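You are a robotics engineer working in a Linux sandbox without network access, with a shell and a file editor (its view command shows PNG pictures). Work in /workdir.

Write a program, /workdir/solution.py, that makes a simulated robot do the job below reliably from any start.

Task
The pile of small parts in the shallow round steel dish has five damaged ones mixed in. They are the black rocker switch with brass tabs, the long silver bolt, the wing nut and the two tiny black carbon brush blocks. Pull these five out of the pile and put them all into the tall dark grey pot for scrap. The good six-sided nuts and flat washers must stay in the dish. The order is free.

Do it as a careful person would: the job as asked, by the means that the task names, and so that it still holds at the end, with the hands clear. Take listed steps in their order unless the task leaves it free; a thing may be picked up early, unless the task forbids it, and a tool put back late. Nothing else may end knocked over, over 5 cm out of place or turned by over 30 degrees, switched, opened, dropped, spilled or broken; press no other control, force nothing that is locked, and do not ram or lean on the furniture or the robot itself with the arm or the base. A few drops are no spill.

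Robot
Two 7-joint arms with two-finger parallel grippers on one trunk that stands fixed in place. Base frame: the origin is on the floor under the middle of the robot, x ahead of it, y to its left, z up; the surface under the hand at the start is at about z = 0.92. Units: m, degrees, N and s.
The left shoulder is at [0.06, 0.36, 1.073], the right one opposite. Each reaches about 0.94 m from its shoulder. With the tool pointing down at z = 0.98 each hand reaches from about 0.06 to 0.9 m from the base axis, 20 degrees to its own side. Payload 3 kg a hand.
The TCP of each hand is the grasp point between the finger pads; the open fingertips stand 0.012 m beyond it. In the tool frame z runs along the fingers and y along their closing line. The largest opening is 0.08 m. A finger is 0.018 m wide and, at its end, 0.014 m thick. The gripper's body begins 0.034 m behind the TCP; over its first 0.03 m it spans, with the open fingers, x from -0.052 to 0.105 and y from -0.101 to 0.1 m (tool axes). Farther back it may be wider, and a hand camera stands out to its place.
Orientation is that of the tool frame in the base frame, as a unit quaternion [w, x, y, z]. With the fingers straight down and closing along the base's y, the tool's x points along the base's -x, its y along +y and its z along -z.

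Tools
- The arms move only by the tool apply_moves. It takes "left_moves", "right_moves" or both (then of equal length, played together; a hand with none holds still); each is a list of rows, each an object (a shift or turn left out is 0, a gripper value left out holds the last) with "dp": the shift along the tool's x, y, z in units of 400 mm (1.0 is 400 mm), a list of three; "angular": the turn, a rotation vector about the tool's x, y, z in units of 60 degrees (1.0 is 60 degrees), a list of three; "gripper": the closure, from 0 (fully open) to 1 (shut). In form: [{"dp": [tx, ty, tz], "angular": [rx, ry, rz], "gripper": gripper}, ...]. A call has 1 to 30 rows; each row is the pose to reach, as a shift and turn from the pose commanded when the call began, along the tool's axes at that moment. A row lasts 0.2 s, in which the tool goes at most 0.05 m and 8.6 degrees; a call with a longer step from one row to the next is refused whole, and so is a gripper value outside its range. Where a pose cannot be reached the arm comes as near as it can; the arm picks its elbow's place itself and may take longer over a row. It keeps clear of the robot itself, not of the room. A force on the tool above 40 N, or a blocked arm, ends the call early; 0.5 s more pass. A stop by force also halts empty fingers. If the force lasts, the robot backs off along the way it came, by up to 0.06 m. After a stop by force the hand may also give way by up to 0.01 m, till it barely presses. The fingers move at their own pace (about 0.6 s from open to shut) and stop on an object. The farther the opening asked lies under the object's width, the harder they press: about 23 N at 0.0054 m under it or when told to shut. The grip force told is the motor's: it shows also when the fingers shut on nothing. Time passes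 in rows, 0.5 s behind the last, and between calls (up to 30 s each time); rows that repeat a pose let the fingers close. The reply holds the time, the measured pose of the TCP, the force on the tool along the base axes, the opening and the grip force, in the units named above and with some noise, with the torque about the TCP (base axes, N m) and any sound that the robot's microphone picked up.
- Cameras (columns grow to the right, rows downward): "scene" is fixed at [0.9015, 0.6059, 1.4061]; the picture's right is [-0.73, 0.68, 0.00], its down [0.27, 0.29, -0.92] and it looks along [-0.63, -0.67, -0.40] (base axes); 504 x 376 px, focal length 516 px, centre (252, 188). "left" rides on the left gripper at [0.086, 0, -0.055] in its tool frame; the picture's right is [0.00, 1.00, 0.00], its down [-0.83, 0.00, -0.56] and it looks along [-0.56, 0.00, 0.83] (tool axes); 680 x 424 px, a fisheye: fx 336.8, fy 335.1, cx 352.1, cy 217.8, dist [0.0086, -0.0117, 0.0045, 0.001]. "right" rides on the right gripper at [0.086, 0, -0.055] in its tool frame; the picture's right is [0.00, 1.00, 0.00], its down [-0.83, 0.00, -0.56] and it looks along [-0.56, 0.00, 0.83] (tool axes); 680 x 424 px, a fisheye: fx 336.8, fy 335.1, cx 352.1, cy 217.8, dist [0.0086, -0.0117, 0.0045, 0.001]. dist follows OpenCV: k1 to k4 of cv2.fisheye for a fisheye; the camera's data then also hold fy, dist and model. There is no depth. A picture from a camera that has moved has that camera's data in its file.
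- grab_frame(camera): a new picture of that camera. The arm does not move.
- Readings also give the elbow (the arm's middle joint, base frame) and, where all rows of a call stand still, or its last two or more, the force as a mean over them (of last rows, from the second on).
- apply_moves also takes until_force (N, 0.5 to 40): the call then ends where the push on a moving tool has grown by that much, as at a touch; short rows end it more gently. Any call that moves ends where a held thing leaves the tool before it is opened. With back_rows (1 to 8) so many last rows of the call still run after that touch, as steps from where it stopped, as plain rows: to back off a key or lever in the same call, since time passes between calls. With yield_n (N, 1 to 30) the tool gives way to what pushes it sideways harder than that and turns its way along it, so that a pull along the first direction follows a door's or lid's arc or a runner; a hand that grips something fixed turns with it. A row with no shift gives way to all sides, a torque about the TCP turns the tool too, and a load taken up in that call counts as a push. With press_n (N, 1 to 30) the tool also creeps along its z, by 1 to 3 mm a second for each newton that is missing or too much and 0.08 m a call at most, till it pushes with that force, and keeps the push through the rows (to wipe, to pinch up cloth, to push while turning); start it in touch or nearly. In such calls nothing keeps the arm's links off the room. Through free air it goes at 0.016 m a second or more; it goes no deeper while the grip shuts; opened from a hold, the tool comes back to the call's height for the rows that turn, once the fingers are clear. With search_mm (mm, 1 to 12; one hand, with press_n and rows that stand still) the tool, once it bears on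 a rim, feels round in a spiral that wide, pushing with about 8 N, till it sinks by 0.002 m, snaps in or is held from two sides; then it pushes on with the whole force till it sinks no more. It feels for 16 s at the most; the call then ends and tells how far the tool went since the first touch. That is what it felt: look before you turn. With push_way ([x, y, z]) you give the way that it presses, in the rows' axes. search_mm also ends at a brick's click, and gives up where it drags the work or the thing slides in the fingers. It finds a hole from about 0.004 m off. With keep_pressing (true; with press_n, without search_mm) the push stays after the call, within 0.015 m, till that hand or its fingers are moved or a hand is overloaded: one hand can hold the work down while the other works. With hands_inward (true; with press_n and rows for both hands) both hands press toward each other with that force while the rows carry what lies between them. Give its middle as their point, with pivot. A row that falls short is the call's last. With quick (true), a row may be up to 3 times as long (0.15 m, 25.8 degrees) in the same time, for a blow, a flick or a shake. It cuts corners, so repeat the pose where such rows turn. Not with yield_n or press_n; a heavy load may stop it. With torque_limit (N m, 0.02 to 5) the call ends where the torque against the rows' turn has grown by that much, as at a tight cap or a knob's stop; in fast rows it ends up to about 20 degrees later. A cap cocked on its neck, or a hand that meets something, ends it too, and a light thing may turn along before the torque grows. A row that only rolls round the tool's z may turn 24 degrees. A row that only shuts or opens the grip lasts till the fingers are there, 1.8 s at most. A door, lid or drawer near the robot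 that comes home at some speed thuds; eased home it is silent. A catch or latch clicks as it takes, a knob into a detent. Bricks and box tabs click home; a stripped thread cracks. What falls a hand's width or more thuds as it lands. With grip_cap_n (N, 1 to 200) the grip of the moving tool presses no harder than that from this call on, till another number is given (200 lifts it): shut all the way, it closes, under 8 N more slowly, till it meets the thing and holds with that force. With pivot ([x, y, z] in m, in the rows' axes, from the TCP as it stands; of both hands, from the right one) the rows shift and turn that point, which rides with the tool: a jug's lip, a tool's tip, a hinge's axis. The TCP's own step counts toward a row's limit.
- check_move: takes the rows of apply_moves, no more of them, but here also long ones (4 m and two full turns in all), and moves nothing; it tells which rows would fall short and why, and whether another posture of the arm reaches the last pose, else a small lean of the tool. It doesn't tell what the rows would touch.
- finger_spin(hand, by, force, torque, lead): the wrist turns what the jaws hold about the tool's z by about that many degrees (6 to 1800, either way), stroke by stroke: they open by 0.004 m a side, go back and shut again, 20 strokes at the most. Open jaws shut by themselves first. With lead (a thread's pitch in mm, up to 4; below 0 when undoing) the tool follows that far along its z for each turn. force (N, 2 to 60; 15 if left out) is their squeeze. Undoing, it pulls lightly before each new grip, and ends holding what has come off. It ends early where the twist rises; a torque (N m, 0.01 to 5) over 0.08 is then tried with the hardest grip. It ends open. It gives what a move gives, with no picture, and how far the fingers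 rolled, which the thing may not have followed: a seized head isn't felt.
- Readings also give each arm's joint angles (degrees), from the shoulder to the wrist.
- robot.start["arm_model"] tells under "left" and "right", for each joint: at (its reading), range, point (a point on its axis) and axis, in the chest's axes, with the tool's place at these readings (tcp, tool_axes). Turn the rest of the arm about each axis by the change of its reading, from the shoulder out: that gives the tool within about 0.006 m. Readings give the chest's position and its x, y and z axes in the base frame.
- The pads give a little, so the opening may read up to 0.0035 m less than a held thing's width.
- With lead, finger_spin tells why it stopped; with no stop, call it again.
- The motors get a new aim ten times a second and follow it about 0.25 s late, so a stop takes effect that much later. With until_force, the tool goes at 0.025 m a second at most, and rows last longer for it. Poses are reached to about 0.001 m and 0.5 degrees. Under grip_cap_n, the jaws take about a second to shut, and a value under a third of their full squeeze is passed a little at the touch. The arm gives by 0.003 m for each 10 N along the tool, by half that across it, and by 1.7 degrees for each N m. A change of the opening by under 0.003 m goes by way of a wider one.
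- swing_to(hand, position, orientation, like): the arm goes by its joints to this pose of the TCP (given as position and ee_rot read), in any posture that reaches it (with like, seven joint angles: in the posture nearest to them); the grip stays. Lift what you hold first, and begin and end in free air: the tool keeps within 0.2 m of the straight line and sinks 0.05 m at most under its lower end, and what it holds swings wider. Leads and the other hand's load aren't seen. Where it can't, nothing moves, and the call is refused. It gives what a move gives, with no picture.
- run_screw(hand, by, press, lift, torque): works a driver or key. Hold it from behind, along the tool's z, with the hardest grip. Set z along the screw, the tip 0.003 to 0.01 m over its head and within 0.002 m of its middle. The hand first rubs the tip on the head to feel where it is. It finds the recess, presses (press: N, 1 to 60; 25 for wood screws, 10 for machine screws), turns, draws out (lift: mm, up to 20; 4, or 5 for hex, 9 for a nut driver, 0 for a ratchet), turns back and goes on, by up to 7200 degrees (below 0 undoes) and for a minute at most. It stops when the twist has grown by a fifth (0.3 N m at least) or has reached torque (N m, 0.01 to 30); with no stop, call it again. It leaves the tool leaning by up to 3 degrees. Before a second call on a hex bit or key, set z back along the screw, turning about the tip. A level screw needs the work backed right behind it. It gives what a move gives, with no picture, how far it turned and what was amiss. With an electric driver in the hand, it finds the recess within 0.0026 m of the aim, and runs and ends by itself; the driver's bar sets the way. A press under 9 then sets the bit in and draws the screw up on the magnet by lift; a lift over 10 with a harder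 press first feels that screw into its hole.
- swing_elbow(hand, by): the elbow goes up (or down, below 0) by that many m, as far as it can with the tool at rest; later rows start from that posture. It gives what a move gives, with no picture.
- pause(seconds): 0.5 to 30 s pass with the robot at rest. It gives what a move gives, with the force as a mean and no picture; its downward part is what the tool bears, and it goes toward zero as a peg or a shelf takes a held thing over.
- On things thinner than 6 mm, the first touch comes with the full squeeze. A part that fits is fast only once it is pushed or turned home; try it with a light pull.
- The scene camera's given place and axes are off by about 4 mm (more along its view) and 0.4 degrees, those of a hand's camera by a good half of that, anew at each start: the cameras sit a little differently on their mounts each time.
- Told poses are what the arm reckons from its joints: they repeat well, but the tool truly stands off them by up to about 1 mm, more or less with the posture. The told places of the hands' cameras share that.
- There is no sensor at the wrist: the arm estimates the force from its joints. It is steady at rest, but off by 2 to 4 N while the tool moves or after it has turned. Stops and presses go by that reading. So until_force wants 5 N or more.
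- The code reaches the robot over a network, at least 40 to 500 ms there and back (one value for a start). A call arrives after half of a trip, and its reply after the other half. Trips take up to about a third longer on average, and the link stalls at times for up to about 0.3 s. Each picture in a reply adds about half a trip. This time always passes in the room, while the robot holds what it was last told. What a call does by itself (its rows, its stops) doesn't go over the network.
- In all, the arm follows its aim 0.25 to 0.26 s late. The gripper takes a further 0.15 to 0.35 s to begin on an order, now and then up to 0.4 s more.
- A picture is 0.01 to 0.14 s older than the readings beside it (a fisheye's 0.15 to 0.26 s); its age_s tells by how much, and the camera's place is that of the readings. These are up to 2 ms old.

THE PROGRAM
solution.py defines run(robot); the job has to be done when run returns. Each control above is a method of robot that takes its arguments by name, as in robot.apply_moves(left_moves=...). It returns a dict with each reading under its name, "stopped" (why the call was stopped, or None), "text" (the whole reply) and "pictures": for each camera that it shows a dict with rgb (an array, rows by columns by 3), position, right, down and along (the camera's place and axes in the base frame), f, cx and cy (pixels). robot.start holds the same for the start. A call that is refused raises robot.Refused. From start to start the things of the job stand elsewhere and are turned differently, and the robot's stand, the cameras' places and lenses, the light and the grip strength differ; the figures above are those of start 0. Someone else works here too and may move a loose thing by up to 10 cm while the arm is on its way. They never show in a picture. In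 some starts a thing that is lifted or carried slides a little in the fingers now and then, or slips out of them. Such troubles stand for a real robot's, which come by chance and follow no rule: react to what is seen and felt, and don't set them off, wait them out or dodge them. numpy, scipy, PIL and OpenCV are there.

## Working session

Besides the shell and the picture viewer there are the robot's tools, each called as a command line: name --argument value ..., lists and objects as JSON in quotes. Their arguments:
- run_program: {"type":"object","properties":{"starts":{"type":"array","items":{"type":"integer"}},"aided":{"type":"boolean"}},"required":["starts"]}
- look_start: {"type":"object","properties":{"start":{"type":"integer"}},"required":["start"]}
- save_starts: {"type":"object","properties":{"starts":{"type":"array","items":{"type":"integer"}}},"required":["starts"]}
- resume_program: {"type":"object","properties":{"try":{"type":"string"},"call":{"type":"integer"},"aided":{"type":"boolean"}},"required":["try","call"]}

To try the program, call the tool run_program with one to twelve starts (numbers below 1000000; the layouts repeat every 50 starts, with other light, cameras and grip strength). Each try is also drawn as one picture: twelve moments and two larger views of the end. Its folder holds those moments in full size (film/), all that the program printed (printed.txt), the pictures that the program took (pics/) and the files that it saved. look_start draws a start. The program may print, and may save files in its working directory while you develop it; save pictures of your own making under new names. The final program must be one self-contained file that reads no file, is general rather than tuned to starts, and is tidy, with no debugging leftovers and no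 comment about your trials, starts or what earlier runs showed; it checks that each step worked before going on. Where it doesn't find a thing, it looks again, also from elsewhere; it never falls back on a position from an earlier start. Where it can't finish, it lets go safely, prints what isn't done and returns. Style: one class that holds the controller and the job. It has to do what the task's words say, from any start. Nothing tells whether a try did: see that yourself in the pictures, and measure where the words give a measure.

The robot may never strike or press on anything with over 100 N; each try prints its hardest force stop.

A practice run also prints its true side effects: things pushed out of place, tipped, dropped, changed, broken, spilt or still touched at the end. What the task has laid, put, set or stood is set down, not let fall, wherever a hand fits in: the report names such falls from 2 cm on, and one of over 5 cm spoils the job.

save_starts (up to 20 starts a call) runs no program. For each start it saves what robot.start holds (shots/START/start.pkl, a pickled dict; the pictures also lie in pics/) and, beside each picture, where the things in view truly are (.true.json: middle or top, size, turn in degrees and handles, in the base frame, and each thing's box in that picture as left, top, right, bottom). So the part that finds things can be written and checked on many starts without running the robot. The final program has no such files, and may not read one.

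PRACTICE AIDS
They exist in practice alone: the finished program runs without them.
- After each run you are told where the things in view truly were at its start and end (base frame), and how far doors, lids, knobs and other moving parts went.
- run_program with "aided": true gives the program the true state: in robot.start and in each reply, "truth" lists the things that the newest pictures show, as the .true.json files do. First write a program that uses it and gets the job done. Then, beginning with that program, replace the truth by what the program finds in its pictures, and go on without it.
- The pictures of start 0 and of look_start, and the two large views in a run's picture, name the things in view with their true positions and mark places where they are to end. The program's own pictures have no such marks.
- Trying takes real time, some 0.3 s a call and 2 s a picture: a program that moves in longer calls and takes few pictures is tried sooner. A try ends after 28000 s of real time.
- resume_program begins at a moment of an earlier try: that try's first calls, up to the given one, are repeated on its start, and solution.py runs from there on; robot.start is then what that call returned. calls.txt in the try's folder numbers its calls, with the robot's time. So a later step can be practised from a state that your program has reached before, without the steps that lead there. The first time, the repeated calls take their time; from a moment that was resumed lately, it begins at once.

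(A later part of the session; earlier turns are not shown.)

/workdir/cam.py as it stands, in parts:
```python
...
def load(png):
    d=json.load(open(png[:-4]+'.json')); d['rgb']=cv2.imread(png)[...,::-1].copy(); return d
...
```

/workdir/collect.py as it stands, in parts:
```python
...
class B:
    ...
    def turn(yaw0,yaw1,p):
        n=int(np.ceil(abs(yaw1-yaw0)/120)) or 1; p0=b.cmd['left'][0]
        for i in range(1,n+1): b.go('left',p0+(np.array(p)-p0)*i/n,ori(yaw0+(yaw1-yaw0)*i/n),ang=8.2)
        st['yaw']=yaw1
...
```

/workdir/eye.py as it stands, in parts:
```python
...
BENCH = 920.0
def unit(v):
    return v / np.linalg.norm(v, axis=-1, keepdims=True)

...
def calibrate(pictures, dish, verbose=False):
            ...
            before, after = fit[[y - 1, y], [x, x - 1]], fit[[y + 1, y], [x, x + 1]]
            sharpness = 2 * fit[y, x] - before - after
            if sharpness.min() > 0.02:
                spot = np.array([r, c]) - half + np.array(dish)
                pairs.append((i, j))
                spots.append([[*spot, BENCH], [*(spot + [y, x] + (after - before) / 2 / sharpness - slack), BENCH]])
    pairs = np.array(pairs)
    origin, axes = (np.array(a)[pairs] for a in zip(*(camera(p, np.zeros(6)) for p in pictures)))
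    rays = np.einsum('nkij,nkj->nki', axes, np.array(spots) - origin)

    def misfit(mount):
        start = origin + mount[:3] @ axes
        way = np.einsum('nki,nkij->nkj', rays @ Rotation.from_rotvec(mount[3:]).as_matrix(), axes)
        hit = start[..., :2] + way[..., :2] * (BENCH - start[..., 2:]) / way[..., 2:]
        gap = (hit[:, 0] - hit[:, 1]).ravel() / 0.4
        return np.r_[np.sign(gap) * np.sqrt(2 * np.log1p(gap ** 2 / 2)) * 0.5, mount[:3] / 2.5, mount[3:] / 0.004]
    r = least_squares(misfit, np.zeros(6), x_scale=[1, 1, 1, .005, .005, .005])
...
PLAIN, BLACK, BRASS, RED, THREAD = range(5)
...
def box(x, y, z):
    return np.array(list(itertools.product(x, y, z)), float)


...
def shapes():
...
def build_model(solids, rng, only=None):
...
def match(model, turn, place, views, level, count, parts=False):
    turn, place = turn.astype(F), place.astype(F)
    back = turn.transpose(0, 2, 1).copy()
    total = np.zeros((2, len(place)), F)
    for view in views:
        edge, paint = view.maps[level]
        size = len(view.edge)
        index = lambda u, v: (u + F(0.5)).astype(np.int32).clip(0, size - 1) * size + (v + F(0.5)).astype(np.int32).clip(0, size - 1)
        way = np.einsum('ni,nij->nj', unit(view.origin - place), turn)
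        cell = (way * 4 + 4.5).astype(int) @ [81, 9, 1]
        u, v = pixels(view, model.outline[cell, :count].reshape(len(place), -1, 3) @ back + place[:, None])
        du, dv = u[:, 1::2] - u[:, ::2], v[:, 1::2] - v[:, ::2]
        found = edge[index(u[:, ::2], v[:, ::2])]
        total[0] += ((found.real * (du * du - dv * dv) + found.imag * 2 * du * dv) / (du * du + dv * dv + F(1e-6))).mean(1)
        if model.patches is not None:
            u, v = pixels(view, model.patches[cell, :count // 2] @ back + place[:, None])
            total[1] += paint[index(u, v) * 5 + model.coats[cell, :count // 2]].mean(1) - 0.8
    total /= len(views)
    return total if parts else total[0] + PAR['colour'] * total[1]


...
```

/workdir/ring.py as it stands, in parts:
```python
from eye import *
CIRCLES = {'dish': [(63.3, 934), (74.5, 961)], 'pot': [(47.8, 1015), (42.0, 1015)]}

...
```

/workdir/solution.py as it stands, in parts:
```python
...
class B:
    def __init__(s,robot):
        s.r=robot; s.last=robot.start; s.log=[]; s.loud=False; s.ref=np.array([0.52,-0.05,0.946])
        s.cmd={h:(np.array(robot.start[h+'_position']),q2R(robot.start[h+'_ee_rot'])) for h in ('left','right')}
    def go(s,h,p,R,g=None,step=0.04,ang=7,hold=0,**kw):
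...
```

View /workdir/v/a.png

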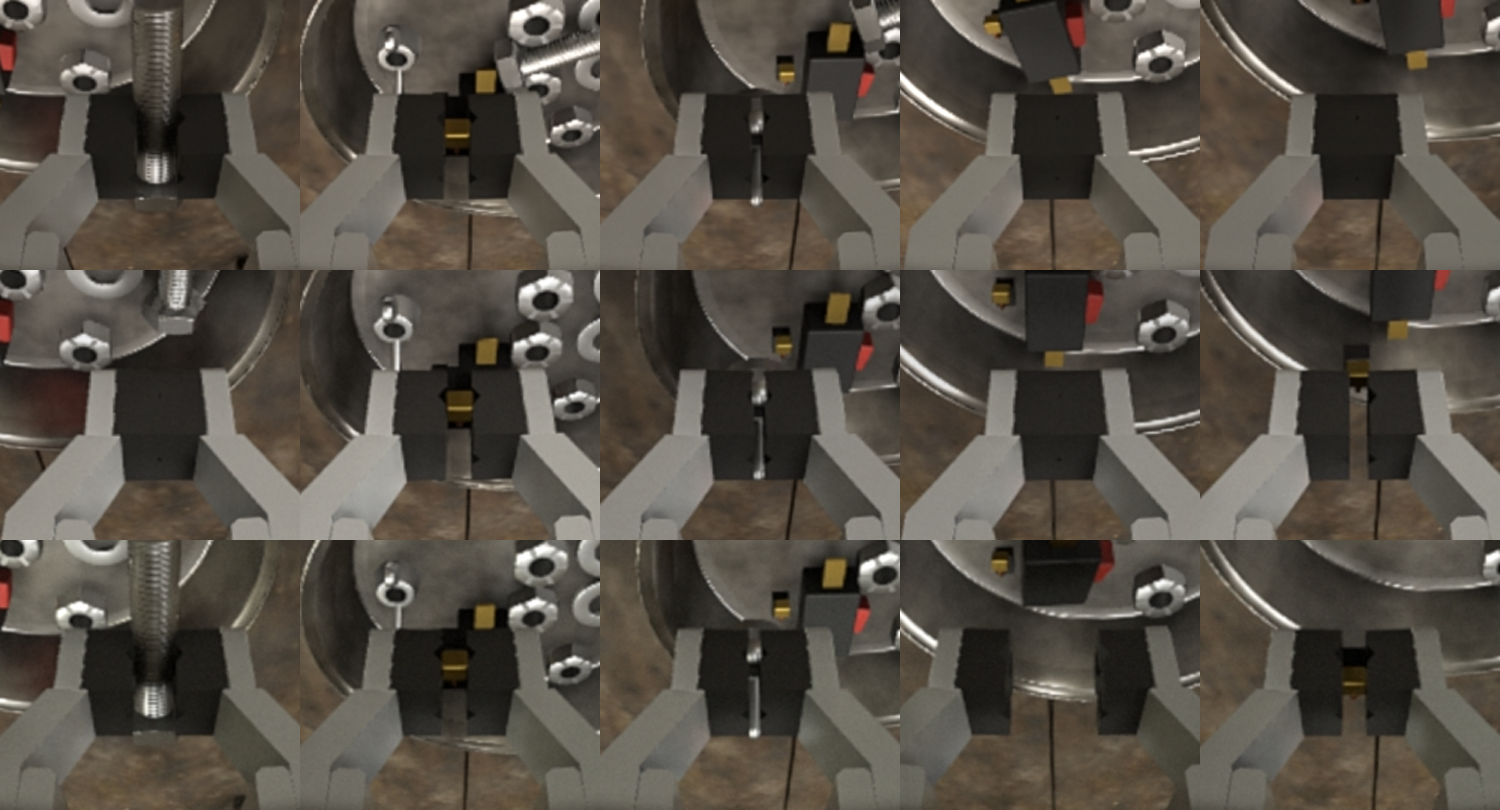

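```bash
cd /workdir; sed -i "s/'pot': \[(47.8, 1015), (42.0, 1015)\]/'pot': [(47.4, 1013), (44.5, 1013)]/" ring.py
cat > plan.py <<'E'
from ring import *

DOWN = np.diag([-1.0, 1.0, -1.0])
TIP, FINGER, FLOOR, DISH_RIM, POT_RIM = 12.3, 9.0, 934.0, 961.5, 1015.0
SHOULDERS = {'left': np.array([60, 360, 1073.0]), 'right': np.array([60, -360, 1073.0])}


def add_grip_data(model, solids, rng):
    """Points on the part's edges, and the places where two opposite faces can be pinched."""
    edges, sites = [], []
    for index, ((paint, _), points, planes) in enumerate(zip(solids, model.solids, model.planes)):
        hull = ConvexHull(points)
        skin = []
        for face, (triangle, neighbours) in enumerate(zip(hull.simplices, hull.neighbors)):
            normal, vertex = hull.equations[face, :3], hull.points[triangle]
            area = np.linalg.norm(np.cross(vertex[1] - vertex[0], vertex[2] - vertex[0])) / 2
            for share in rng.dirichlet([1, 1, 1], int(area / 2 + rng.random())):
                skin.append([*share @ vertex, *normal, paint])
            for k, other in enumerate(neighbours):
                a, b = vertex[k - 1], vertex[k - 2]
                if other > face and normal @ hull.equations[other, :3] < 0.999:
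                    length = np.linalg.norm(b - a)
                    count = int(length / 1.5) + 1
                    for share in (np.arange(count) + 0.5) / count:
                        edges.append([*(a + share * (b - a)), *(b - a) / length, *normal, *hull.equations[other, :3], length / count, paint])
        if not skin or hull.volume < 25 or paint == RED:
            continue
        skin = np.array(skin)
        rate = -skin[:, 3:6] @ planes[:, :3].T
        depth = np.where(rate > 0.01, -(skin[:, :3] @ planes[:, :3].T + planes[:, 3]) / rate.clip(0.01), np.inf)
        width, far = depth.min(1), planes[depth.argmin(1), :3]
        middle = skin[:, :3] - skin[:, 3:6] * width[:, None] / 2
        facing = -(far * skin[:, 3:6]).sum(1)
        flaw = 0.004 * np.linalg.norm(middle - model.mass, axis=1) + 2 * (1 - facing) + 0.25 * (paint == BRASS)
        sites.append(np.column_stack([middle, unit(skin[:, 3:6] - far), width, flaw])[(facing > 0.88) & (width > 2) & (width < 25)])
    model.edges, model.sites = np.array(edges, F), rng.permutation(np.vstack(sites)).astype(F)


def tool_axes(angles):
    """Columns are the tool's axes for yaw, pitch and roll in degrees away from fingers straight down."""
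    return Rotation.from_euler('ZYX', angles, degrees=True).as_matrix() @ DOWN


def thin_out(points, cell):
    order = np.argsort(-points[:, 2])
    return order[np.unique((points[order, :3] // cell).astype(int), axis=0, return_index=True)[1]]


def relief(part):
    """The part's edge points that a finger can meet from above: place, normal of the flatter face, paint."""
    edges = part.model.edges
    one, two = edges[:, 6:9] @ part.turn.T, edges[:, 9:12] @ part.turn.T
    points = np.column_stack([edges[:, :3] @ part.turn.T + part.place, np.where(one[:, 2:] > two[:, 2:], one, two), edges[:, 13]])
    points = points[points[:, 5] > -0.3]
    return points[thin_out(points, 1.5)].astype(F)


def finger_thickness(height):
    return 14.5 + (height - 27).clip(0, 9) * 0.95 + (height - 36).clip(0, 9) * 0.4


def hand_gap(x, y, height, opening):
    """Distance of points, given across the tool and by height over the fingertips, from the hand and what is above it."""
    fingers = np.maximum(np.maximum(np.abs(x) - FINGER, np.abs(y) - opening / 2 - finger_thickness(height)), -height)
    bar = np.maximum(np.maximum(np.abs(x) - 8 - height / 4, np.abs(y) - 103), 46 - height)
    beam = np.maximum(np.maximum(np.abs(x - 29) - 84, np.abs(y) - 19), 54 - height)
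    return np.minimum(fingers, np.minimum(bar - 3, beam - 3))


def ground_gap(points, dish):
    radius, z = np.hypot(points[..., 0] - dish[0], points[..., 1] - dish[1]), points[..., 2]
    inside = np.minimum(z - FLOOR - 0.5, np.maximum(62 + 0.33 * (z - FLOOR) - radius, z - DISH_RIM - 1))
    outside = np.minimum(z - BENCH - 0.5, np.maximum(radius - 76, z - DISH_RIM - 1))
    return np.where(radius < 72, inside, outside)


def circle(centre, radius, height, count):
    angle = np.arange(count) * 2 * np.pi / count
    return np.column_stack([centre[0] + radius * np.cos(angle), centre[1] + radius * np.sin(angle), np.full(count, height)])


def azimuth(hand, point):
    away = point[..., :2] - SHOULDERS[hand][:2]
    return np.degrees(np.arctan2(away[..., 1], away[..., 0]))


def easy_yaw(hand, point):
    """The yaw at which the last wrist joint is in the middle of its range."""
    return azimuth(hand, point) - (50 if hand == 'left' else -50)


def overreach(hand, tcp, axes):
    return np.linalg.norm(tcp - 215 * axes[..., 2] - SHOULDERS[hand], axis=-1) - 795


def risk(gap, scale):
    return np.where(gap > 0, np.exp(-gap.clip(0) / scale), 1 - gap / scale)


def rate_grips(grips, scene, detail=False):
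    """Rows: place of the middle between the fingertips, yaw, pitch, roll, opening, sideways slope of the way down."""
    tip, opening, slope = grips[:, :3], grips[:, 6:7].astype(F), grips[:, 7:8].astype(F)
    axes = tool_axes(grips[:, 3:6])
    rows = (axes * [1, 1, -1]).transpose(2, 0, 1)
    frame = np.concatenate([rows, -(rows * (tip - scene.middle)).sum(-1, keepdims=True)], -1).astype(F)
    local = lambda points: frame @ np.vstack([(points[:, :3] - scene.middle).T, np.ones(len(points))]).astype(F)
    each, half = np.arange(len(grips)), opening / 2

    x, y, height = local(scene.sites)
    inset = np.minimum(FINGER - np.abs(x), np.minimum(height, 22 - height))
    askew = 1 - np.abs(frame[1, :, :3] @ scene.sites[:, 3:6].T)
    hold = 1.3 * risk(inset, 1.3) + 5 * askew + scene.sites[:, 7]
    site = hold.argmin(1)
    width = scene.sites[site, 6]

    x, y, height = local(scene.own)
    between = (np.abs(x) < FINGER + 1.2) & (height > -1.2)
    low, high = np.where(between, y, 50).min(1), np.where(between, y, -50).max(1)
    span = np.maximum(high - low, width)
    passing = y - slope * height.clip(0)
    glancing = 5 * (frame[1, :, :3] @ scene.own[:, 3:6].T * np.sign(passing)).clip(0)
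    beside = np.maximum(half - np.abs(passing) + glancing, np.abs(passing) - half - 14.5)
    entry = np.maximum(np.maximum(np.abs(x) - FINGER, beside), 1.5 - 2 * height).min(1)
    push = np.maximum(high - half[:, 0], -low - half[:, 0]).clip(0, 20)

    x, y, height = local(scene.others)
    drift = slope * height.clip(0) / 2
    across = np.abs(y - drift)
    beside = np.maximum(across - np.abs(drift) - half - finger_thickness(height), width[:, None] / 2 - across - np.abs(drift))
    others = np.maximum(np.maximum(np.abs(x) - FINGER, beside), 1.5 - 2 * height).min(1)

    way = axes[:, :, 1] * slope - axes[:, :, 2]
    corners = tip[:, None] + (box([-FINGER, FINGER], [-1, 1], [0]) * np.c_[np.ones(len(grips)), half + 14.5, half][:, None]) @ axes.transpose(0, 2, 1)
    ground = ground_gap(corners[:, :, None] + way[:, None, None] * np.array([0, 10, 25])[:, None], scene.dish).min((1, 2))
    body = np.vstack([box([-20, 20], [-103, 103], [-46]), box([-55, 112], [-19, 19], [-54])]) @ axes[:, 2].T + tip[:, 2]
    x, y, height = local(scene.rims)
    rims = np.minimum(hand_gap(x, y - slope * height.clip(0, 25) / 2, height, opening).min(1), body.min(0) - BENCH - 25)

    twist = np.abs((grips[:, 3] - easy_yaw(scene.hand, scene.middle) + 180) % 360 - 180)
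    terms = dict(
        hold=hold[each, site], excess=0.05 * (span - width), entry=risk(entry - 0.4, 0.9), fit=risk(opening[:, 0] - span - 1.2, 0.7),
        push=0.025 * push + 0.008 * np.abs(high + low).clip(0, 30) / 2, others=risk(others - 0.4, 0.9), ground=risk(ground + 0.9, 0.5), rims=risk(rims - 1, 0.9),
        lean=0.12 * ((grips[:, 4:6] / 25) ** 2).sum(1) + 0.1 * np.abs(slope[:, 0]) + 0.002 * (opening[:, 0] - width),
        arm=0.0002 * twist + risk(145 - twist, 3) + risk(-overreach(scene.hand, tip - TIP * axes[:, :, 2], axes), 4),
        tried=sum(0.6 * np.exp(-((tip - old[:3]) ** 2).sum(1) / 16 - (np.sin(np.radians(grips[:, 3] - old[3])) / 0.4) ** 2) for old in scene.failed) + 0 * width)
    if detail:
        return terms, dict(width=width, span=span, entry=entry, others=others, ground=ground, rims=rims, push=push, inset=inset[each, site], shift=(high + low) / 2)
    return sum(terms.values())


def plan_grip(part, parts, dish, pot, hand, failed, rng):
    own = relief(part)
    others = np.vstack([relief(other) for other in parts if other is not part] + [own[own[:, 6] == RED], [[*part.place[:2], 0, 0, 0, 0, 0]]])
    others = others[np.linalg.norm(others[:, :2] - part.place[:2], axis=1) < part.model.size + 32]
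    sites = part.model.sites.copy()
    sites[:, :3], sites[:, 3:6] = sites[:, :3] @ part.turn.T + part.place, sites[:, 3:6] @ part.turn.T
    sites = sites[np.argsort(np.abs(sites[:, 5]).clip(0.6), kind='stable')[:max(20, min(200, (np.abs(sites[:, 5]) < 0.6).sum()))]]
    rims = np.vstack([circle(dish, 73, DISH_RIM, 90), circle(pot, 50, POT_RIM, 40)])
    scene = SimpleNamespace(middle=part.place, own=own, others=others, sites=sites, rims=rims, dish=dish, hand=hand, failed=failed)

    count = 2000
    seed = sites[rng.integers(len(sites), size=count)]
    closing = seed[:, 3:6] * rng.choice([-1, 1], (count, 1))
    angles = np.column_stack([np.degrees(np.arctan2(-closing[:, 0], closing[:, 1])) + rng.normal(0, 5, count), rng.normal(0, 15, count) * rng.integers(2, size=count),
                              np.degrees(np.arcsin(closing[:, 2].clip(-1, 1))) * rng.uniform(0.4, 1, count)])
    offset = rng.uniform([-8, -2, 1.5], [8, 2, 8], (count, 3))
    grips = np.column_stack([seed[:, :3] + np.einsum('nij,nj->ni', tool_axes(angles), offset), angles,
                             seed[:, 6] + rng.uniform(3, 9, count), rng.choice([-0.3, 0, 0, 0.3], count)])
    cost = rate_grips(grips, scene)
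    for keep, tries, steps in ((48, 8, [1.5] * 8), (16, 16, [1] * 8), (4, 48, [0.7, 0.5, 0.4, 0.3, 0.2, 0.2])):
        order = np.argsort(cost)
        sector = (grips[order, 3] % 360 // 30).astype(int)
        rank = np.tril(sector[:, None] == sector).sum(1)
        grips = grips[order[np.argsort(cost[order] + 0.02 * keep * np.log(rank))[:keep]]]
        for step in steps:
            kick = rng.normal(size=(keep, tries, 9)) * step * (rng.random((keep, tries, 9)) < 0.4)
            kick[:, 0] = 0
            shift = np.stack([kick[..., 0] * 1.5, kick[..., 1] + (kick[..., 2] + kick[..., 3]) / 2, kick[..., 4]], -1) @ tool_axes(grips[:, 3:6]).transpose(0, 2, 1)
            trial = grips[:, None] + np.concatenate([shift, kick[..., 5:8] * 4, kick[..., 2:3] - kick[..., 3:4], kick[..., 8:] * 0.1], -1)
            trial[..., 4:] = trial[..., 4:].clip([-40, -35, 5, -0.4], [40, 35, 50, 0.4])
            costs = rate_grips(trial.reshape(-1, 8), scene).reshape(keep, tries)
            grips, cost = trial[np.arange(keep), costs.argmin(1)], costs.min(1)
    best = grips[[cost.argmin()]]
    return best[0], cost.min(), rate_grips(best, scene, True)
E
cat > pv.py <<'E'
from dev import *
from plan import *
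from multiprocessing import Pool
cv2.setNumThreads(1)
rng=np.random.default_rng(0)
if not __import__('os').path.exists('M.pkl'):
    pickle.dump({k:build_model(s,rng) for k,s in shapes().items()},open('M.pkl','wb'))
M=pickle.load(open('M.pkl','rb'))
for k,s in shapes().items(): add_grip_data(M[k],s,rng)
res=pickle.load(open('found.pkl','rb'))
def parts_of(n): return [SimpleNamespace(name=k,model=M[k],turn=R,place=p,score=s) for k,R,p,s in res[n]]
def dish_of(n): return np.array([t for t in pickle.load(open(f'data/{n}.pkl','rb'))['truth'] if 'dish' in t['name']][0]['centre'])*1000
def line(p,g,c,det,dish):
    T,G=det
    return '%-11s %.2f at %s ang %s op %.1f sl %.2f | %s | %s'%(p.name,c,(g[:3]-[*dish[:2],934]).round(1),((g[3:6]+180)%360-180).round(),g[6],g[7],' '.join('%s %.2f'%(k,v[0]) for k,v in T.items() if v[0]>.045),' '.join('%s %.1f'%(k[:3],v[0]) for k,v in G.items()))
if __name__=='__main__':
  print({k:(len(m.edges),len(m.sites)) for k,m in M.items()},list(res))
  for n in sys.argv[1:]:
    P=parts_of(n); dish=dish_of(n); rng=np.random.default_rng(1)
    while True:
        T=[p for p in P if p.name not in('nut','washer')]
        if not T: break
        out=[]
        for p in T:
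            t=time.time(); g,c,det=plan_grip(p,P,dish,dish+[0,300,0],'left',[],rng); out.append(c)
            print('%.1fs'%(time.time()-t),line(p,g,c,det,dish))
        b=T[int(np.argmin(out))]; P=[p for p in P if p is not b]; print()
E
export OMP_NUM_THREADS=1 OPENBLAS_NUM_THREADS=1; python3 ev.py '012_1[35]_0*' ; python3 pv.py 012_13_0s0
```

```text
012_13_0s0 10s: switch 43 | brush 35,24 | bolt 35 | wing 44
012_15_0s0 10s: switch 42 | brush 37,26 | bolt 31/2.2 | wing 42
{'switch': (366, 1016), 'long brush': (164, 217), 'short brush': (160, 156), 'bolt': (738, 1184), 'wing nut': (644, 508), 'nut': (280, 626), 'washer': (288, 99)} ['012_13_0s0', '012_15_0s0']
0.5s switch      0.35 at [-17.   -9.7   8.9] ang [-95.   1.  -0.] op 23.4 sl 0.01 | hold 0.15 entry 0.08 others 0.09 | wid 17.4 spa 17.8 ent 2.7 oth 2.5 gro 8.2 rim 19.5 pus 0.0 ins 4.1 shi -0.2
0.3s wing nut    0.53 at [-45.6   9.2  11.2] ang [-88.   7. -10.] op 8.4 sl -0.19 | hold 0.24 entry 0.12 ground 0.05 lean 0.06 | wid 2.9 spa 3.5 ent 2.3 oth 5.2 gro 0.6 rim 6.8 pus 0.0 ins 2.9 shi -1.7
0.2s long brush  0.17 at [-27.8  31.1   5.2] ang [-89.   1.  -0.] op 12.3 sl 0.00 | entry 0.05 | wid 6.0 spa 6.1 ent 3.1 oth 3.2 gro 0.9 rim 7.5 pus 0.0 ins 5.6 shi 0.0
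0.4s bolt        0.36 at [ 39.7 -23.1  13.1] ang [ -3. -13.  -2.] op 15.3 sl 0.00 | hold 0.24 lean 0.05 | wid 6.2 spa 6.8 ent 4.1 oth 6.6 gro 1.7 rim 8.2 pus 0.0 ins 2.9 shi 0.2
0.2s short brush 0.82 at [-28.8 -23.1  13.8] ang [-180.   27.    0.] op 16.2 sl -0.00 | hold 0.40 excess 0.18 lean 0.17 | wid 3.4 spa 7.1 ent 5.0 oth 3.4 gro 6.2 rim 6.0 pus 0.0 ins 3.3 shi 0.4

0.4s switch      0.35 at [-16.9  -9.4   9.1] ang [-94.   1.  -1.] op 24.0 sl -0.03 | hold 0.15 entry 0.06 others 0.11 | wid 17.4 spa 17.7 ent 2.9 oth 2.4 gro 8.0 rim 19.4 pus 0.0 ins 3.9 shi -0.5
0.2s wing nut    0.51 at [-45.5   8.6  12.5] ang [-84.  -5. -11.] op 8.1 sl -0.26 | hold 0.24 entry 0.09 ground 0.07 lean 0.06 | wid 2.9 spa 3.4 ent 2.6 oth 5.5 gro 0.5 rim 5.9 pus 0.0 ins 2.9 shi -1.4
0.4s bolt        0.33 at [ 39.  -23.   13.6] ang [-0. -9. -4.] op 14.2 sl -0.01 | hold 0.25 | wid 6.2 spa 6.2 ent 3.8 oth 9.2 gro 2.1 rim 6.7 pus 0.0 ins 2.7 shi -0.2
0.2s short brush 0.82 at [-28.8 -23.4  13.8] ang [-177.   28.    1.] op 17.2 sl 0.00 | hold 0.40 excess 0.18 lean 0.18 | wid 3.4 spa 7.1 ent 5.1 oth 3.6 gro 5.7 rim 6.6 pus 0.0 ins 3.4 shi -0.0

0.4s switch      0.36 at [-15.8  -9.8   8.8] ang [-94.   1.  -0.] op 26.2 sl -0.05 | hold 0.14 entry 0.05 others 0.13 | wid 17.4 spa 17.7 ent 3.1 oth 2.3 gro 7.9 rim 18.7 pus 0.0 ins 4.2 shi -1.5
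0.2s wing nut    0.51 at [-45.2   8.7  12.4] ang [-83.  -5. -11.] op 8.5 sl -0.24 | hold 0.23 entry 0.10 ground 0.06 lean 0.06 | wid 2.9 spa 3.5 ent 2.5 oth 5.9 gro 0.5 rim 5.9 pus 0.0 ins 2.9 shi -1.7
0.2s short brush 0.82 at [-28.8 -23.3  13.8] ang [-179.   26.    0.] op 18.6 sl 0.01 | hold 0.42 excess 0.18 lean 0.16 | wid 3.4 spa 7.1 ent 5.9 oth 3.4 gro 5.5 rim 6.6 pus 0.0 ins 3.1 shi 0.2

0.2s wing nut    0.52 at [-45.8   8.8  11.6] ang [-87.   4. -11.] op 8.4 sl -0.07 | hold 0.27 entry 0.10 ground 0.05 lean 0.05 | wid 2.9 spa 3.5 ent 2.5 oth 16.6 gro 0.6 rim 5.5 pus 0.0 ins 2.7 shi -1.3
0.2s short brush 0.57 at [-31.3 -23.5   8.9] ang [-179.   -6.   -0.] op 16.9 sl -0.00 | hold 0.32 excess 0.18 | wid 3.4 spa 7.1 ent 5.0 oth 5.0 gro 3.8 rim 10.7 pus 0.0 ins 5.2 shi 0.1

0.2s short brush 0.35 at [-33.8 -20.4   7. ] ang [-89.   1.  -0.] op 11.9 sl 0.00 | hold 0.30 | wid 3.8 spa 3.8 ent 4.0 oth 4.5 gro 2.5 rim 8.6 pus 0.0 ins 6.3 shi 0.0
```

```bash
cd /workdir; mkdir -p src; cat > src/a_head.py <<'E'
"""Picks the five damaged parts out of the steel dish and puts them into the scrap pot.

The hand camera views the dish from six sides and solid models of the parts are fitted to these
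pictures. The safest grip among the neighbours is searched for, the part is taken with guarded moves
and let go deep in the pot. Everything is looked at anew before the next part.
Lengths are in millimetres and angles in degrees, in the base frame.
"""
import itertools
from collections import Counter
from types import SimpleNamespace

import cv2
import numpy as np
from scipy.optimize import least_squares
from scipy.spatial import ConvexHull
from scipy.spatial.transform import Rotation

F = np.float32

# The bench, the dish and the pot. Each vessel shows as circles, given by radius and height.
BENCH, FLOOR, DISH_RIM, POT_RIM = 920.0, 934.0, 961.5, 1015.0
FLOOR_RADIUS, WALL_SLOPE, DISH_RADIUS, POT_BORE = 62.0, 0.33, 75.0, 42.0
CIRCLES = {'dish': [(63.3, FLOOR), (74.5, 961.0)], 'pot': [(47.4, 1013.0), (44.5, 1013.0)]}

# The robot.
DOWN = np.diag([-1.0, 1.0, -1.0])
SIDES = {'left': 1, 'right': -1}
TIP, HALF_FINGER, FINGER_END, PALM = 12.3, 9.0, 14.5, 46.0
FIRST_FINGER_ROW = 305
TRAVEL = 1040.0
TOUCH = 9
SLANTED = 25.0

# The parts: how many are scrap, how many poses are tried, and the fit that is sure or just worth a try.
PLAIN, BLACK, BRASS, RED, THREAD = range(5)
SCRAP = Counter({'switch': 1, 'brush': 2, 'bolt': 1, 'wing nut': 1})
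GOOD = ('nut', 'washer')
SEEDS = {'switch': 25000, 'brush': 25000, 'bolt': 30000, 'wing nut': 40000, 'nut': 8000, 'washer': 4000}
SURE = {'switch': 0.2, 'brush': 0.22, 'bolt': 0.26, 'wing nut': 0.3, 'nut': 0.38, 'washer': 0.38}
LEAST = {'switch': 0.1, 'brush': 0.08, 'bolt': 0.13, 'wing nut': 0.16, 'nut': 0.24, 'washer': 0.22}


def unit(vector):
    return vector / np.linalg.norm(vector, axis=-1, keepdims=True)


def apart(a, b):
    """Level distance between points."""
    return np.hypot(a[..., 0] - b[..., 0], a[..., 1] - b[..., 1])


def ramp(value, low, high):
    return np.clip((value - low) / (high - low), 0, 1)


def blur(image, sigma):
    return cv2.GaussianBlur(image, (0, 0), sigma)


def box(x, y, z):
    return np.array(list(itertools.product(x, y, z)), float)


def turned(profile, sides):
    """Points of a body of revolution; the profile lists radius and height."""
    angles = np.arange(sides) * 2 * np.pi / sides
    return np.array([[r * np.cos(a), r * np.sin(a), z] for r, z in profile for a in angles])


# ---- Solid models of the parts ----

def shapes():
    """Each part as a list of painted convex solids."""
    def brush(length, cap):
        bends = np.array([[2.3, 0, length], [3.8, 0, cap[2] - 0.3], [6.5, 0, cap[2] + 1.2]])
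        wire = 0.6 * np.vstack([np.eye(3), -np.eye(3)])
        return [(BLACK, box([-3.9, 3.9], [-3, 3], [0, length])),
                (BRASS, box([-1.7, 1.7], [-1.9, 1.9], [-1.5, 1.5]) + cap),
                *[(PLAIN, np.vstack([bends[i] + wire, bends[i + 1] + wire])) for i in (0, 1)]]

    def ring(foot, top, sides, bore, height):
        return [(PLAIN, turned([(foot, 0), (top, height)], sides)),
                (PLAIN, turned([(bore, -0.2), (bore, height + 0.2)], 16))]

    leaf = turned([(0.55, 0), (0.9, 0.25), (1, 0.55), (0.8, 0.85), (0.35, 1)], 8) * [3.6, 1.8, 18]
    wing = Rotation.from_euler('y', 42, degrees=True).apply(leaf) + [5.5, 0, 4]
    return {
        'switch': [(BLACK, box([-16, 16], [-8.7, 8.7], [0, 13.3])),
                   (BRASS, box([-27, -15], [-3, 3], [9.1, 10])), (BRASS, box([15, 27], [-3, 3], [9.1, 10])),
                   (RED, np.vstack([box([-5.7], [-8, -12], [2, 11]), box([5.6], [-8, -13.7], [2, 11])]))],
        'long brush': brush(10, [8, 0, 13.2]),
        'short brush': brush(5.6, [8.4, 0, 13]),
        'bolt': [(PLAIN, turned([(9.8, 0), (9.8, 6.2)], 6)), (THREAD, turned([(4.7, 6), (4.7, 57)], 16))],
        'wing nut': ring(7.9, 6.3, 16, 3.6, 8) + [(PLAIN, wing), (PLAIN, wing * [-1, 1, 1])],
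        'nut': ring(9.7, 9.7, 6, 4.2, 7.7),
        'washer': ring(11.8, 11.8, 24, 6.1, 1.6),
    }


def sample_solid(hull, paint, rng):
    """Edge points (place, direction, both normals, length, paint) and face points (place, normal, paint)."""
    edges, skin = [], []
    for face, (triangle, neighbours) in enumerate(zip(hull.simplices, hull.neighbors)):
        normal, vertex = hull.equations[face, :3], hull.points[triangle]
        area = np.linalg.norm(np.cross(vertex[1] - vertex[0], vertex[2] - vertex[0])) / 2
        for share in rng.dirichlet([1, 1, 1], int(area / 2 + rng.random())):
            skin.append([*share @ vertex, *normal, paint])
        for k, other in enumerate(neighbours):
            start, line, beyond = vertex[k - 1], vertex[k - 2] - vertex[k - 1], hull.equations[other, :3]
            if other > face and normal @ beyond < 0.999:
                length = np.linalg.norm(line)
                count = int(length / 1.5) + 1
                for share in (np.arange(count) + 0.5) / count:
                    edges.append([*(start + share * line), *line / length, *normal, *beyond, length / count, paint])
    return np.array(edges, F), np.array(skin, F).reshape(-1, 7)


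def pinch_sites(skin, planes, mass):
    """Places where a solid has two opposite faces: middle, direction, width and how poor a grip they give."""
    rate = -skin[:, 3:6] @ planes[:, :3].T
    depth = np.where(rate > 0.01, -(skin[:, :3] @ planes[:, :3].T + planes[:, 3]) / rate.clip(0.01), np.inf)
    width, far = depth.min(1), planes[depth.argmin(1), :3]
    middle = skin[:, :3] - skin[:, 3:6] * width[:, None] / 2
    facing = -(far * skin[:, 3:6]).sum(1)
    flaw = 0.004 * np.linalg.norm(middle - mass, axis=1) + 2 * (1 - facing) + 0.25 * (skin[:, 6] == BRASS)
    sites = np.column_stack([middle, unit(skin[:, 3:6] - far), width, flaw])
    return sites[(facing > 0.88) & (width > 2) & (width < 25)]


def view_index(way):
    """Numbers the directions from which a model can be seen."""
    return (way * 4 + 4.5).astype(int) @ [81, 9, 1]


def appearance(edges, skin, planes):
    """For every direction of view: short strokes along the visible edges, and visible points with their paint."""
    def pick(weight, count):
        total = np.cumsum(weight)
        return np.searchsorted(total, (np.arange(count) * 0.618034 % 1 + 1e-6) * total[-1])

    points = np.vstack([edges[:, :3], skin[:, :3]])
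    heights = [points @ plane[:, :3].T + plane[:, 3] + 0.1 for plane in planes]
    paints = [paint for paint in np.unique(skin[:, 6]) if paint != PLAIN]
    one, two = edges[:, 6:9], edges[:, 9:12]
    outline, patches, coats = np.zeros((729, 96, 2, 3), F), np.zeros((729, 36, 3), F), np.zeros((729, 36), int)
    for index, cell in enumerate(itertools.product(range(-4, 5), repeat=3)):
        if not 3.1 < np.linalg.norm(cell) < 4.9:
            continue
        way = unit(np.array(cell) + [0.01, 0.02, 0.03]).astype(F)
        shown = np.ones(len(points), bool)
        for plane, height in zip(planes, heights):
            rate = plane[:, :3] @ way
            reach = -height / rate
            shown &= reach[:, rate > 0].min(1) < np.maximum(reach[:, rate < 0].max(1), 0)
        weight = np.where((one @ way) * (two @ way) < 0, 1, 0.6 * ((one * two).sum(1) < 0.6))
        length = edges[:, 12] * np.linalg.norm(np.cross(edges[:, 3:6], way), axis=1)
        chosen = edges[pick(weight * shown[:len(edges)] * length, 96)]
        # A polished shank shows by its glint, which is narrower than the shank.
        chosen[::2, :2] *= np.where((chosen[::2, 13:] == THREAD) & (np.abs(chosen[::2, 5:6]) > 0.9), 0.55, 1)
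        outline[index] = np.stack([chosen[:, :3], chosen[:, :3] + chosen[:, 3:6]], 1)
        if paints:
            weight = shown[len(edges):] * (skin[:, 3:6] @ way).clip(0) * (skin[:, 6] != PLAIN)
            for paint in paints:
                weight[skin[:, 6] == paint] /= weight[skin[:, 6] == paint].sum() + 1
            chosen = skin[pick(weight, 36)]
            patches[index], coats[index] = chosen[:, :3], chosen[:, 6]
    return dict(outline=outline, patches=patches if paints else None, coats=coats)


def build_model(name, solids, rng):
    """All that is needed to recognise a part and to grip it, about the middle of its bounding box."""
    corners = np.vstack([points for _, points in solids])
    middle = (corners.min(0) + corners.max(0)) / 2
    whole = ConvexHull(corners - middle)
    hulls = [ConvexHull(points - middle) for _, points in solids]
    planes = [np.unique(hull.equations.round(3), axis=0).astype(F) for hull in hulls]
    mass = np.average([hull.points.mean(0) for hull in hulls], 0, [hull.volume for hull in hulls])
    edges, skins = zip(*(sample_solid(hull, paint, rng) for hull, (paint, _) in zip(hulls, solids)))
    sites = [pinch_sites(skin, plane, mass) for skin, plane, hull, (paint, _) in zip(skins, planes, hulls, solids)
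             if hull.volume > 25 and paint != RED]
    edges, skin = np.vstack(edges), rng.permutation(np.vstack(skins))[:600]
    rests = Rotation.concatenate([Rotation.align_vectors([[0, 0, -1]], [plane[:3]])[0]
                                  for triangle, plane in zip(whole.simplices, whole.equations)
                                  if np.linalg.solve((whole.points[triangle] - mass).T, plane[:3]).min() > -1e-6])
    lean = rng.normal(size=(6000, 3)) * [1, 1, 0] * rng.choice([0, 0, 0.15, 0.5], (6000, 1))
    turns = (Rotation.from_rotvec(rng.uniform(0, 2 * np.pi, (6000, 1)) * [0, 0, 1]) * Rotation.from_rotvec(lean)
             * rests[rng.integers(len(rests), size=6000)])
    feet = np.vstack([whole.points[whole.vertices], skin[:20, :3]]).astype(F)
    return SimpleNamespace(
        kind='brush' if 'brush' in name else name, solids=[hull.points for hull in hulls], planes=planes, edges=edges,
        skin=skin[:, :3], sites=rng.permutation(np.vstack(sites)).astype(F), feet=feet, rests=rests,
        turns=turns.as_matrix().astype(F), size=np.linalg.norm(feet, axis=1).max(), **appearance(edges, skin, planes))


E
cat > src/b_eye.py <<'E'
# ---- Pictures ----

def camera(picture, mount):
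    """Place and axes of the camera, corrected by the shift and turn of its mount."""
    axes = np.array([picture['right'], picture['down'], picture['along']], float)
    origin = np.array(picture['position']) * 1000 + mount[:3] @ axes
    return origin, Rotation.from_rotvec(mount[3:]).as_matrix() @ axes


def top_down(picture, mount, centre, half, cell):
    """The picture redrawn on the level plane through centre, and where it shows that plane."""
    origin, axes = camera(picture, mount)
    steps = np.arange(-half, half, cell, dtype=F)
    x, y = np.meshgrid(centre[0] + steps, centre[1] + steps, indexing='ij')
    ray = (np.stack([x, y, np.full_like(x, centre[2])], -1) - origin) @ axes.T
    side = np.hypot(ray[..., 0], ray[..., 1]) + 1e-9
    angle = np.arctan2(side, ray[..., 2])
    bent = angle * np.polyval([*picture['dist'][::-1], 1], angle ** 2) / side
    u = (picture['f'] * bent * ray[..., 0] + picture['cx']).astype(F)
    v = (picture['fy'] * bent * ray[..., 1] + picture['cy']).astype(F)
    seen = (u > 2) & (u < picture['rgb'].shape[1] - 3) & (v > 2) & (v < FIRST_FINGER_ROW)
    return cv2.remap(picture['rgb'].astype(F), u, v, cv2.INTER_CUBIC, borderMode=cv2.BORDER_REPLICATE), seen


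def calibrate(pictures, dish):
    """The mount for which the wood grain around the dish lies at the same place in all pictures."""
    half, patch, slack = 190, 20, 10
    far = patch + slack
    grains, pairs, spots = [], [], []
    for picture in pictures:
        image, seen = top_down(picture, np.zeros(6), [*dish, BENCH], half, 1.0)
        grey = np.log(image.mean(-1).clip(0) + 10)
        wood = cv2.circle(seen.astype(np.uint8), (half, half), 85, 0, -1)
        grains.append((blur(grey, 1) - blur(grey, 5), cv2.erode(wood, np.ones((2 * patch + 1,) * 2))))
    for (i, (a, in_a)), (j, (b, in_b)) in itertools.combinations(enumerate(grains), 2):
        for r, c in itertools.product(range(far, 2 * half - far, patch), repeat=2):
            if not (in_a[r, c] and in_b[r, c]):
                continue
            fit = cv2.matchTemplate(b[r - far:r + far + 1, c - far:c + far + 1],
                                    a[r - patch:r + patch + 1, c - patch:c + patch + 1], cv2.TM_CCOEFF_NORMED)
            y, x = np.unravel_index(fit.argmax(), fit.shape)
            if fit[y, x] < 0.5 or not (0 < y < 2 * slack and 0 < x < 2 * slack):
                continue
            before, after = fit[[y - 1, y], [x, x - 1]], fit[[y + 1, y], [x, x + 1]]
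            sharpness = 2 * fit[y, x] - before - after
            if sharpness.min() > 0.02:
                spot = np.array([r, c]) - half + dish
                pairs.append((i, j))
                spots.append([[*spot, BENCH], [*(spot + [y, x] + (after - before) / 2 / sharpness - slack), BENCH]])
    if len(pairs) < 20:
        return np.zeros(6)
    origin, axes = (np.array(a)[np.array(pairs)] for a in zip(*(camera(p, np.zeros(6)) for p in pictures)))
    rays = np.einsum('nkij,nkj->nki', axes, np.array(spots) - origin)

    def misfit(mount):
        start = origin + mount[:3] @ axes
        way = np.einsum('nki,nkij->nkj', rays @ Rotation.from_rotvec(mount[3:]).as_matrix(), axes)
        hit = start[..., :2] + way[..., :2] * (BENCH - start[..., 2:]) / way[..., 2:]
        gap = (hit[:, 0] - hit[:, 1]).ravel() / 0.4
        return np.r_[np.sign(gap) * np.sqrt(np.log1p(gap ** 2 / 2) / 2), mount[:3] / 2.5, mount[3:] / 0.004]

    return least_squares(misfit, np.zeros(6), x_scale=[1, 1, 1, 0.005, 0.005, 0.005]).x


def make_view(picture, mount, centre, half, cell):
    """A top-down picture with its edges (complex: strength and doubled direction) and its likeness to each paint."""
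    image, seen = top_down(picture, mount, centre, half, cell)
    soft = blur(image, 1.1)
    tensor = (((cv2.Sobel(soft, -1, 0, 1) + 1j * cv2.Sobel(soft, -1, 1, 0)) / 8) ** 2).mean(-1)
    steep = np.sqrt(np.abs(tensor))
    across = np.sqrt(tensor) / (steep + 1e-6)
    rows, columns = np.indices(steep.shape, F)
    crest = seen.copy()
    for step in (across, -across):
        crest &= steep >= cv2.remap(steep, columns + step.imag, rows + step.real, cv2.INTER_LINEAR)
    sharp = (steep - 0.7 * blur(steep, 4)).clip(0)
    edge = -crest.astype(F) * sharp / (sharp + 1.6) * across ** 2
    r, g, b = np.moveaxis(blur(image, 0.7).clip(0), -1, 0)
    yellow = (g - b) / (g + 25)
    backdrop = cv2.medianBlur((yellow * 200 + 100).clip(0, 255).astype(np.uint8), 51) / 200 - 0.5
    brass, red = ramp(yellow - backdrop, 0.1, 0.28), ramp((r - g) / (r + 25), 0.25, 0.45)
    black = ramp((r + g + b) / 3, 150, 80) * (1 - brass) * (1 - red)
    thread = ramp(blur(np.abs(image.mean(-1) - blur(image.mean(-1), 1.5)), 2.5), 1.5, 7)
    paint = np.stack([0 * r, black, brass, red, thread], -1) * seen[..., None]
    view = SimpleNamespace(origin=camera(picture, mount)[0].astype(F), corner=np.subtract(centre[:2], half).astype(F),
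                           level=centre[2], cell=cell, edge=edge.astype(np.complex64), paint=paint.astype(F), seen=seen)
    spread(view)
    return view


def spread(view):
    """Smears the edges and paints out, once widely and once narrowly, so that near misses score too."""
    view.maps = []
    for sigma in (3.5, 1.2):
        edge = blur(view.edge.view(F).reshape(*view.edge.shape, 2), sigma) * F(2.5 * sigma)
        paint = np.stack([blur(view.paint[..., k], sigma * 0.7) for k in range(5)], -1)
        view.maps.append((edge.view(np.complex64).ravel(), paint.ravel()))


def pixels(view, points):
    grow = (view.origin[2] - F(view.level)) / F(view.cell) / np.maximum(view.origin[2] - points[..., 2], F(5))
    shift = (view.origin[:2] - view.corner) / F(view.cell)
    return (points[..., 0] - view.origin[0]) * grow + shift[0], (points[..., 1] - view.origin[1]) * grow + shift[1]


def flat_index(view, u, v):
    size = len(view.edge)
    return (u + F(0.5)).astype(np.int32).clip(0, size - 1) * size + (v + F(0.5)).astype(np.int32).clip(0, size - 1)


def find_vessel(name, pictures, mount, near, reach):
    """The middle of the dish or pot within reach of a place, and how well the worst picture bears it out."""
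    rim = turned(CIRCLES[name], 60).astype(F)
    radial = -unit(rim[:, :2]).view(np.complex64).ravel().conj() ** 2
    best = np.array([*near[:2], 0], F)
    for cell, step, span in ((1.5, 3, reach), (0.6, 0.6, 5)):
        ticks = np.arange(-span, span + step / 2, step)
        spots = best + box(ticks, ticks, [0]).astype(F)
        fits, shares = np.zeros((2, len(pictures), len(spots)))
        for i, picture in enumerate(pictures):
            view = make_view(picture, mount, best + [0, 0, rim[:, 2].mean()], span + 100, cell)
            index = flat_index(view, *pixels(view, spots[:, None] + rim))
            fits[i], shares[i] = (view.maps[1][0][index] * radial).real.mean(1), view.seen.ravel()[index].mean(1)
        total = fits.sum(0) / shares.sum(0).clip(0.5)
        best = spots[total.argmax()]
    middle = np.average(spots[:, :2], 0, (total - 0.85 * total.max()).clip(0) + 1e-9)
    return middle, (fits / shares.clip(0.5))[:, total.argmax()].min()


# ---- Fitting the models to the pictures ----

def seen_from(view, turn, place):
    return view_index(np.einsum('ni,nij->nj', unit(view.origin - place), turn))


def match(model, turn, place, views, level, count):
    """How well each pose of the model agrees with the edges and paints in the views."""
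    turn, place = turn.astype(F), place.astype(F)
    back = turn.transpose(0, 2, 1).copy()
    total = np.zeros(len(place), F)
    for view in views:
        edge, paint = view.maps[level]
        side = seen_from(view, turn, place)
        u, v = pixels(view, model.outline[side, :count].reshape(len(place), -1, 3) @ back + place[:, None])
        du, dv = u[:, 1::2] - u[:, ::2], v[:, 1::2] - v[:, ::2]
        found = edge[flat_index(view, u[:, ::2], v[:, ::2])]
        total += ((found.real * (du * du - dv * dv) + found.imag * 2 * du * dv) / (du * du + dv * dv + F(1e-6))).mean(1)
        if model.patches is not None:
            index = flat_index(view, *pixels(view, model.patches[side, :count // 2] @ back + place[:, None]))
            total += 0.5 * (paint[index * 5 + model.coats[side, :count // 2]].mean(1) - 0.8)
    return total / len(views)


def ground(points, dish):
    """Height of the bench or the dish under the points."""
    radius = apart(points, dish)
    return np.where(radius < DISH_RADIUS, (FLOOR + (radius - FLOOR_RADIUS) / WALL_SLOPE).clip(FLOOR, DISH_RIM), BENCH)


def lay_down(model, spots, dish, rng):
    """Random poses in which the part could have come to rest over these spots."""
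    turn = model.turns[rng.integers(len(model.turns), size=len(spots))]
    feet = model.feet[::len(model.feet) // 20 + 1] @ turn.transpose(0, 2, 1).copy()
    height = (ground(feet[..., :2] + spots[:, None].astype(F), dish) - feet[..., 2]).max(1)
    return turn, np.column_stack([spots, height + rng.choice([0, 0, 0, 2.5], len(spots))]).astype(F)


def shake(model, turn, place, copies, step, rng):
    """Each pose itself, followed by copies of it that are shifted and turned at random."""
    kick = rng.normal(size=(len(place), copies, 6)) * step * (rng.random((len(place), copies, 6)) < 0.7)
    kick[:, 0] = 0
    kick = kick.reshape(-1, 6)
    return (Rotation.from_rotvec(kick[:, 3:] * 1.6 / model.size).as_matrix() @ turn.repeat(copies, 0),
            place.repeat(copies, 0) + kick[:, :3])


def align(model, turn, place, views, count, spreads, free=np.ones(6)):
    """Slides every pose onto the nearest edges in the views by damped least squares."""
    turn, place = turn.astype(F), place.astype(F)
    probes = np.arange(-3, 4, dtype=F)[:, None, None]
    for sigma in spreads:
        offsets = probes * F(0.7 * sigma)
        normal = np.zeros((len(place), 7, 7), F)
        for view in views:
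            strokes = model.outline[seen_from(view, turn, place), :count].reshape(len(place), -1, 3)
            arm = strokes @ turn.transpose(0, 2, 1).copy()
            u, v = pixels(view, arm + place[:, None])
            du, dv = u[:, 1::2] - u[:, ::2], v[:, 1::2] - v[:, ::2]
            length = np.sqrt(du * du + dv * dv) + F(1e-6)
            nu, nv = -dv / length, du / length
            found = view.maps[1][0][flat_index(view, u[:, ::2] + offsets * nu, v[:, ::2] + offsets * nv)]
            weight = (found.real * (nv * nv - nu * nu) - found.imag * (2 * nu * nv)).clip(0) ** 2
            weight *= np.exp(-probes ** 2 / 6)
            total = weight.sum(0) + F(1e-6)
            gap = (weight * offsets).sum(0) / total * F(view.cell)
            away = arm[:, ::2] + place[:, None] - view.origin
            nz = -(nu * away[..., 0] + nv * away[..., 1]) / away[..., 2]
            x, y, z = np.moveaxis(arm[:, ::2] / F(model.size / 2), -1, 0)
            rows = np.stack([nu, nv, nz, y * nz - z * nv, z * nu - x * nz, x * nv - y * nu, gap], 1)
            rows *= np.sqrt(total / (total + F(0.25)))[:, None]
            normal += rows @ rows.transpose(0, 2, 1) / (count * len(views))
        step = 1.4 * np.linalg.solve(normal[:, :6, :6] * np.outer(free, free) + 0.002 * np.eye(6),
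                                     normal[:, :6, 6:] * free[:, None])[..., 0]
        turn = (Rotation.from_rotvec(step[:, 3:] / (model.size / 2)).as_matrix() @ turn).astype(F)
        place = (place + step[:, :3]).astype(F)
    return turn, place, match(model, turn, place, views, 1, count)


def best_apart(turn, place, score, count, crowd):
    """The best poses, but no more than crowd of them on any one spot."""
    order = np.argsort(-score)[:count * 30]
    room, kept = np.full(len(order), crowd), []
    for i, spot in enumerate(place[order]):
        if room[i] > 0 and len(kept) < count:
            kept.append(order[i])
            room -= np.abs(place[order, :2] - spot[:2]).max(1) < 5
    return turn[kept], place[kept]


def search(model, views, centre, radius, dish, earlier, rng):
    """Likely poses of the model within a circle, from a coarse random search and from the parts seen earlier."""
    count, pool = SEEDS[model.kind], []
    spots = centre + radius * np.sqrt(rng.random((count, 1))) * unit(rng.normal(size=(count, 2)))
    for keep, crowd in ((200, 8), (50, 4), (250, 32)):
        for chunk in np.array_split(spots, count // 2000 + 1):
            turn, place = lay_down(model, chunk, dish, rng)
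            score = match(model, turn, place, views[::2], 0, 20)
            good = np.argsort(-score)[:len(chunk) // 6]
            turn, place = turn[good], place[good]
            pool.append((turn, place, score[good] + match(model, turn, place, views[1::2], 0, 28)))
        turn, place = best_apart(*map(np.concatenate, zip(*pool)), keep, crowd)
        spots = place[rng.integers(len(place), size=count), :2] + rng.normal(size=(count, 2)) * (1.5 + model.size / 12)
    for step in (2, 1.5, 1):
        turn, place = shake(model, turn, place, 10, step, rng)
        best = match(model, turn, place, views, 0, 24).reshape(-1, 10).argmax(1) + np.arange(0, len(place), 10)
        turn, place = turn[best], place[best]
    turn, place = best_apart(*align(model, turn, place, views, 32, [4, 4, 3, 3, 2]), 40, 5)
    turn, place = best_apart(*align(model, turn, place, views, 64, [3, 2, 2, 1.5]), 12, 1)
    for part in earlier:
        if part.model is model:
            turn, place = np.vstack([turn, part.turn[None]]), np.vstack([place, part.place])
    turn, place = shake(model, turn, place, 8, 1.5, rng)
    turn, place = best_apart(*align(model, turn, place, views, 48, [3, 3, 2, 2, 1.5]), 14, 2)
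    poses = zip(*align(model, turn, place, views, 96, [1.5, 1.5, 1, 1, 1]))
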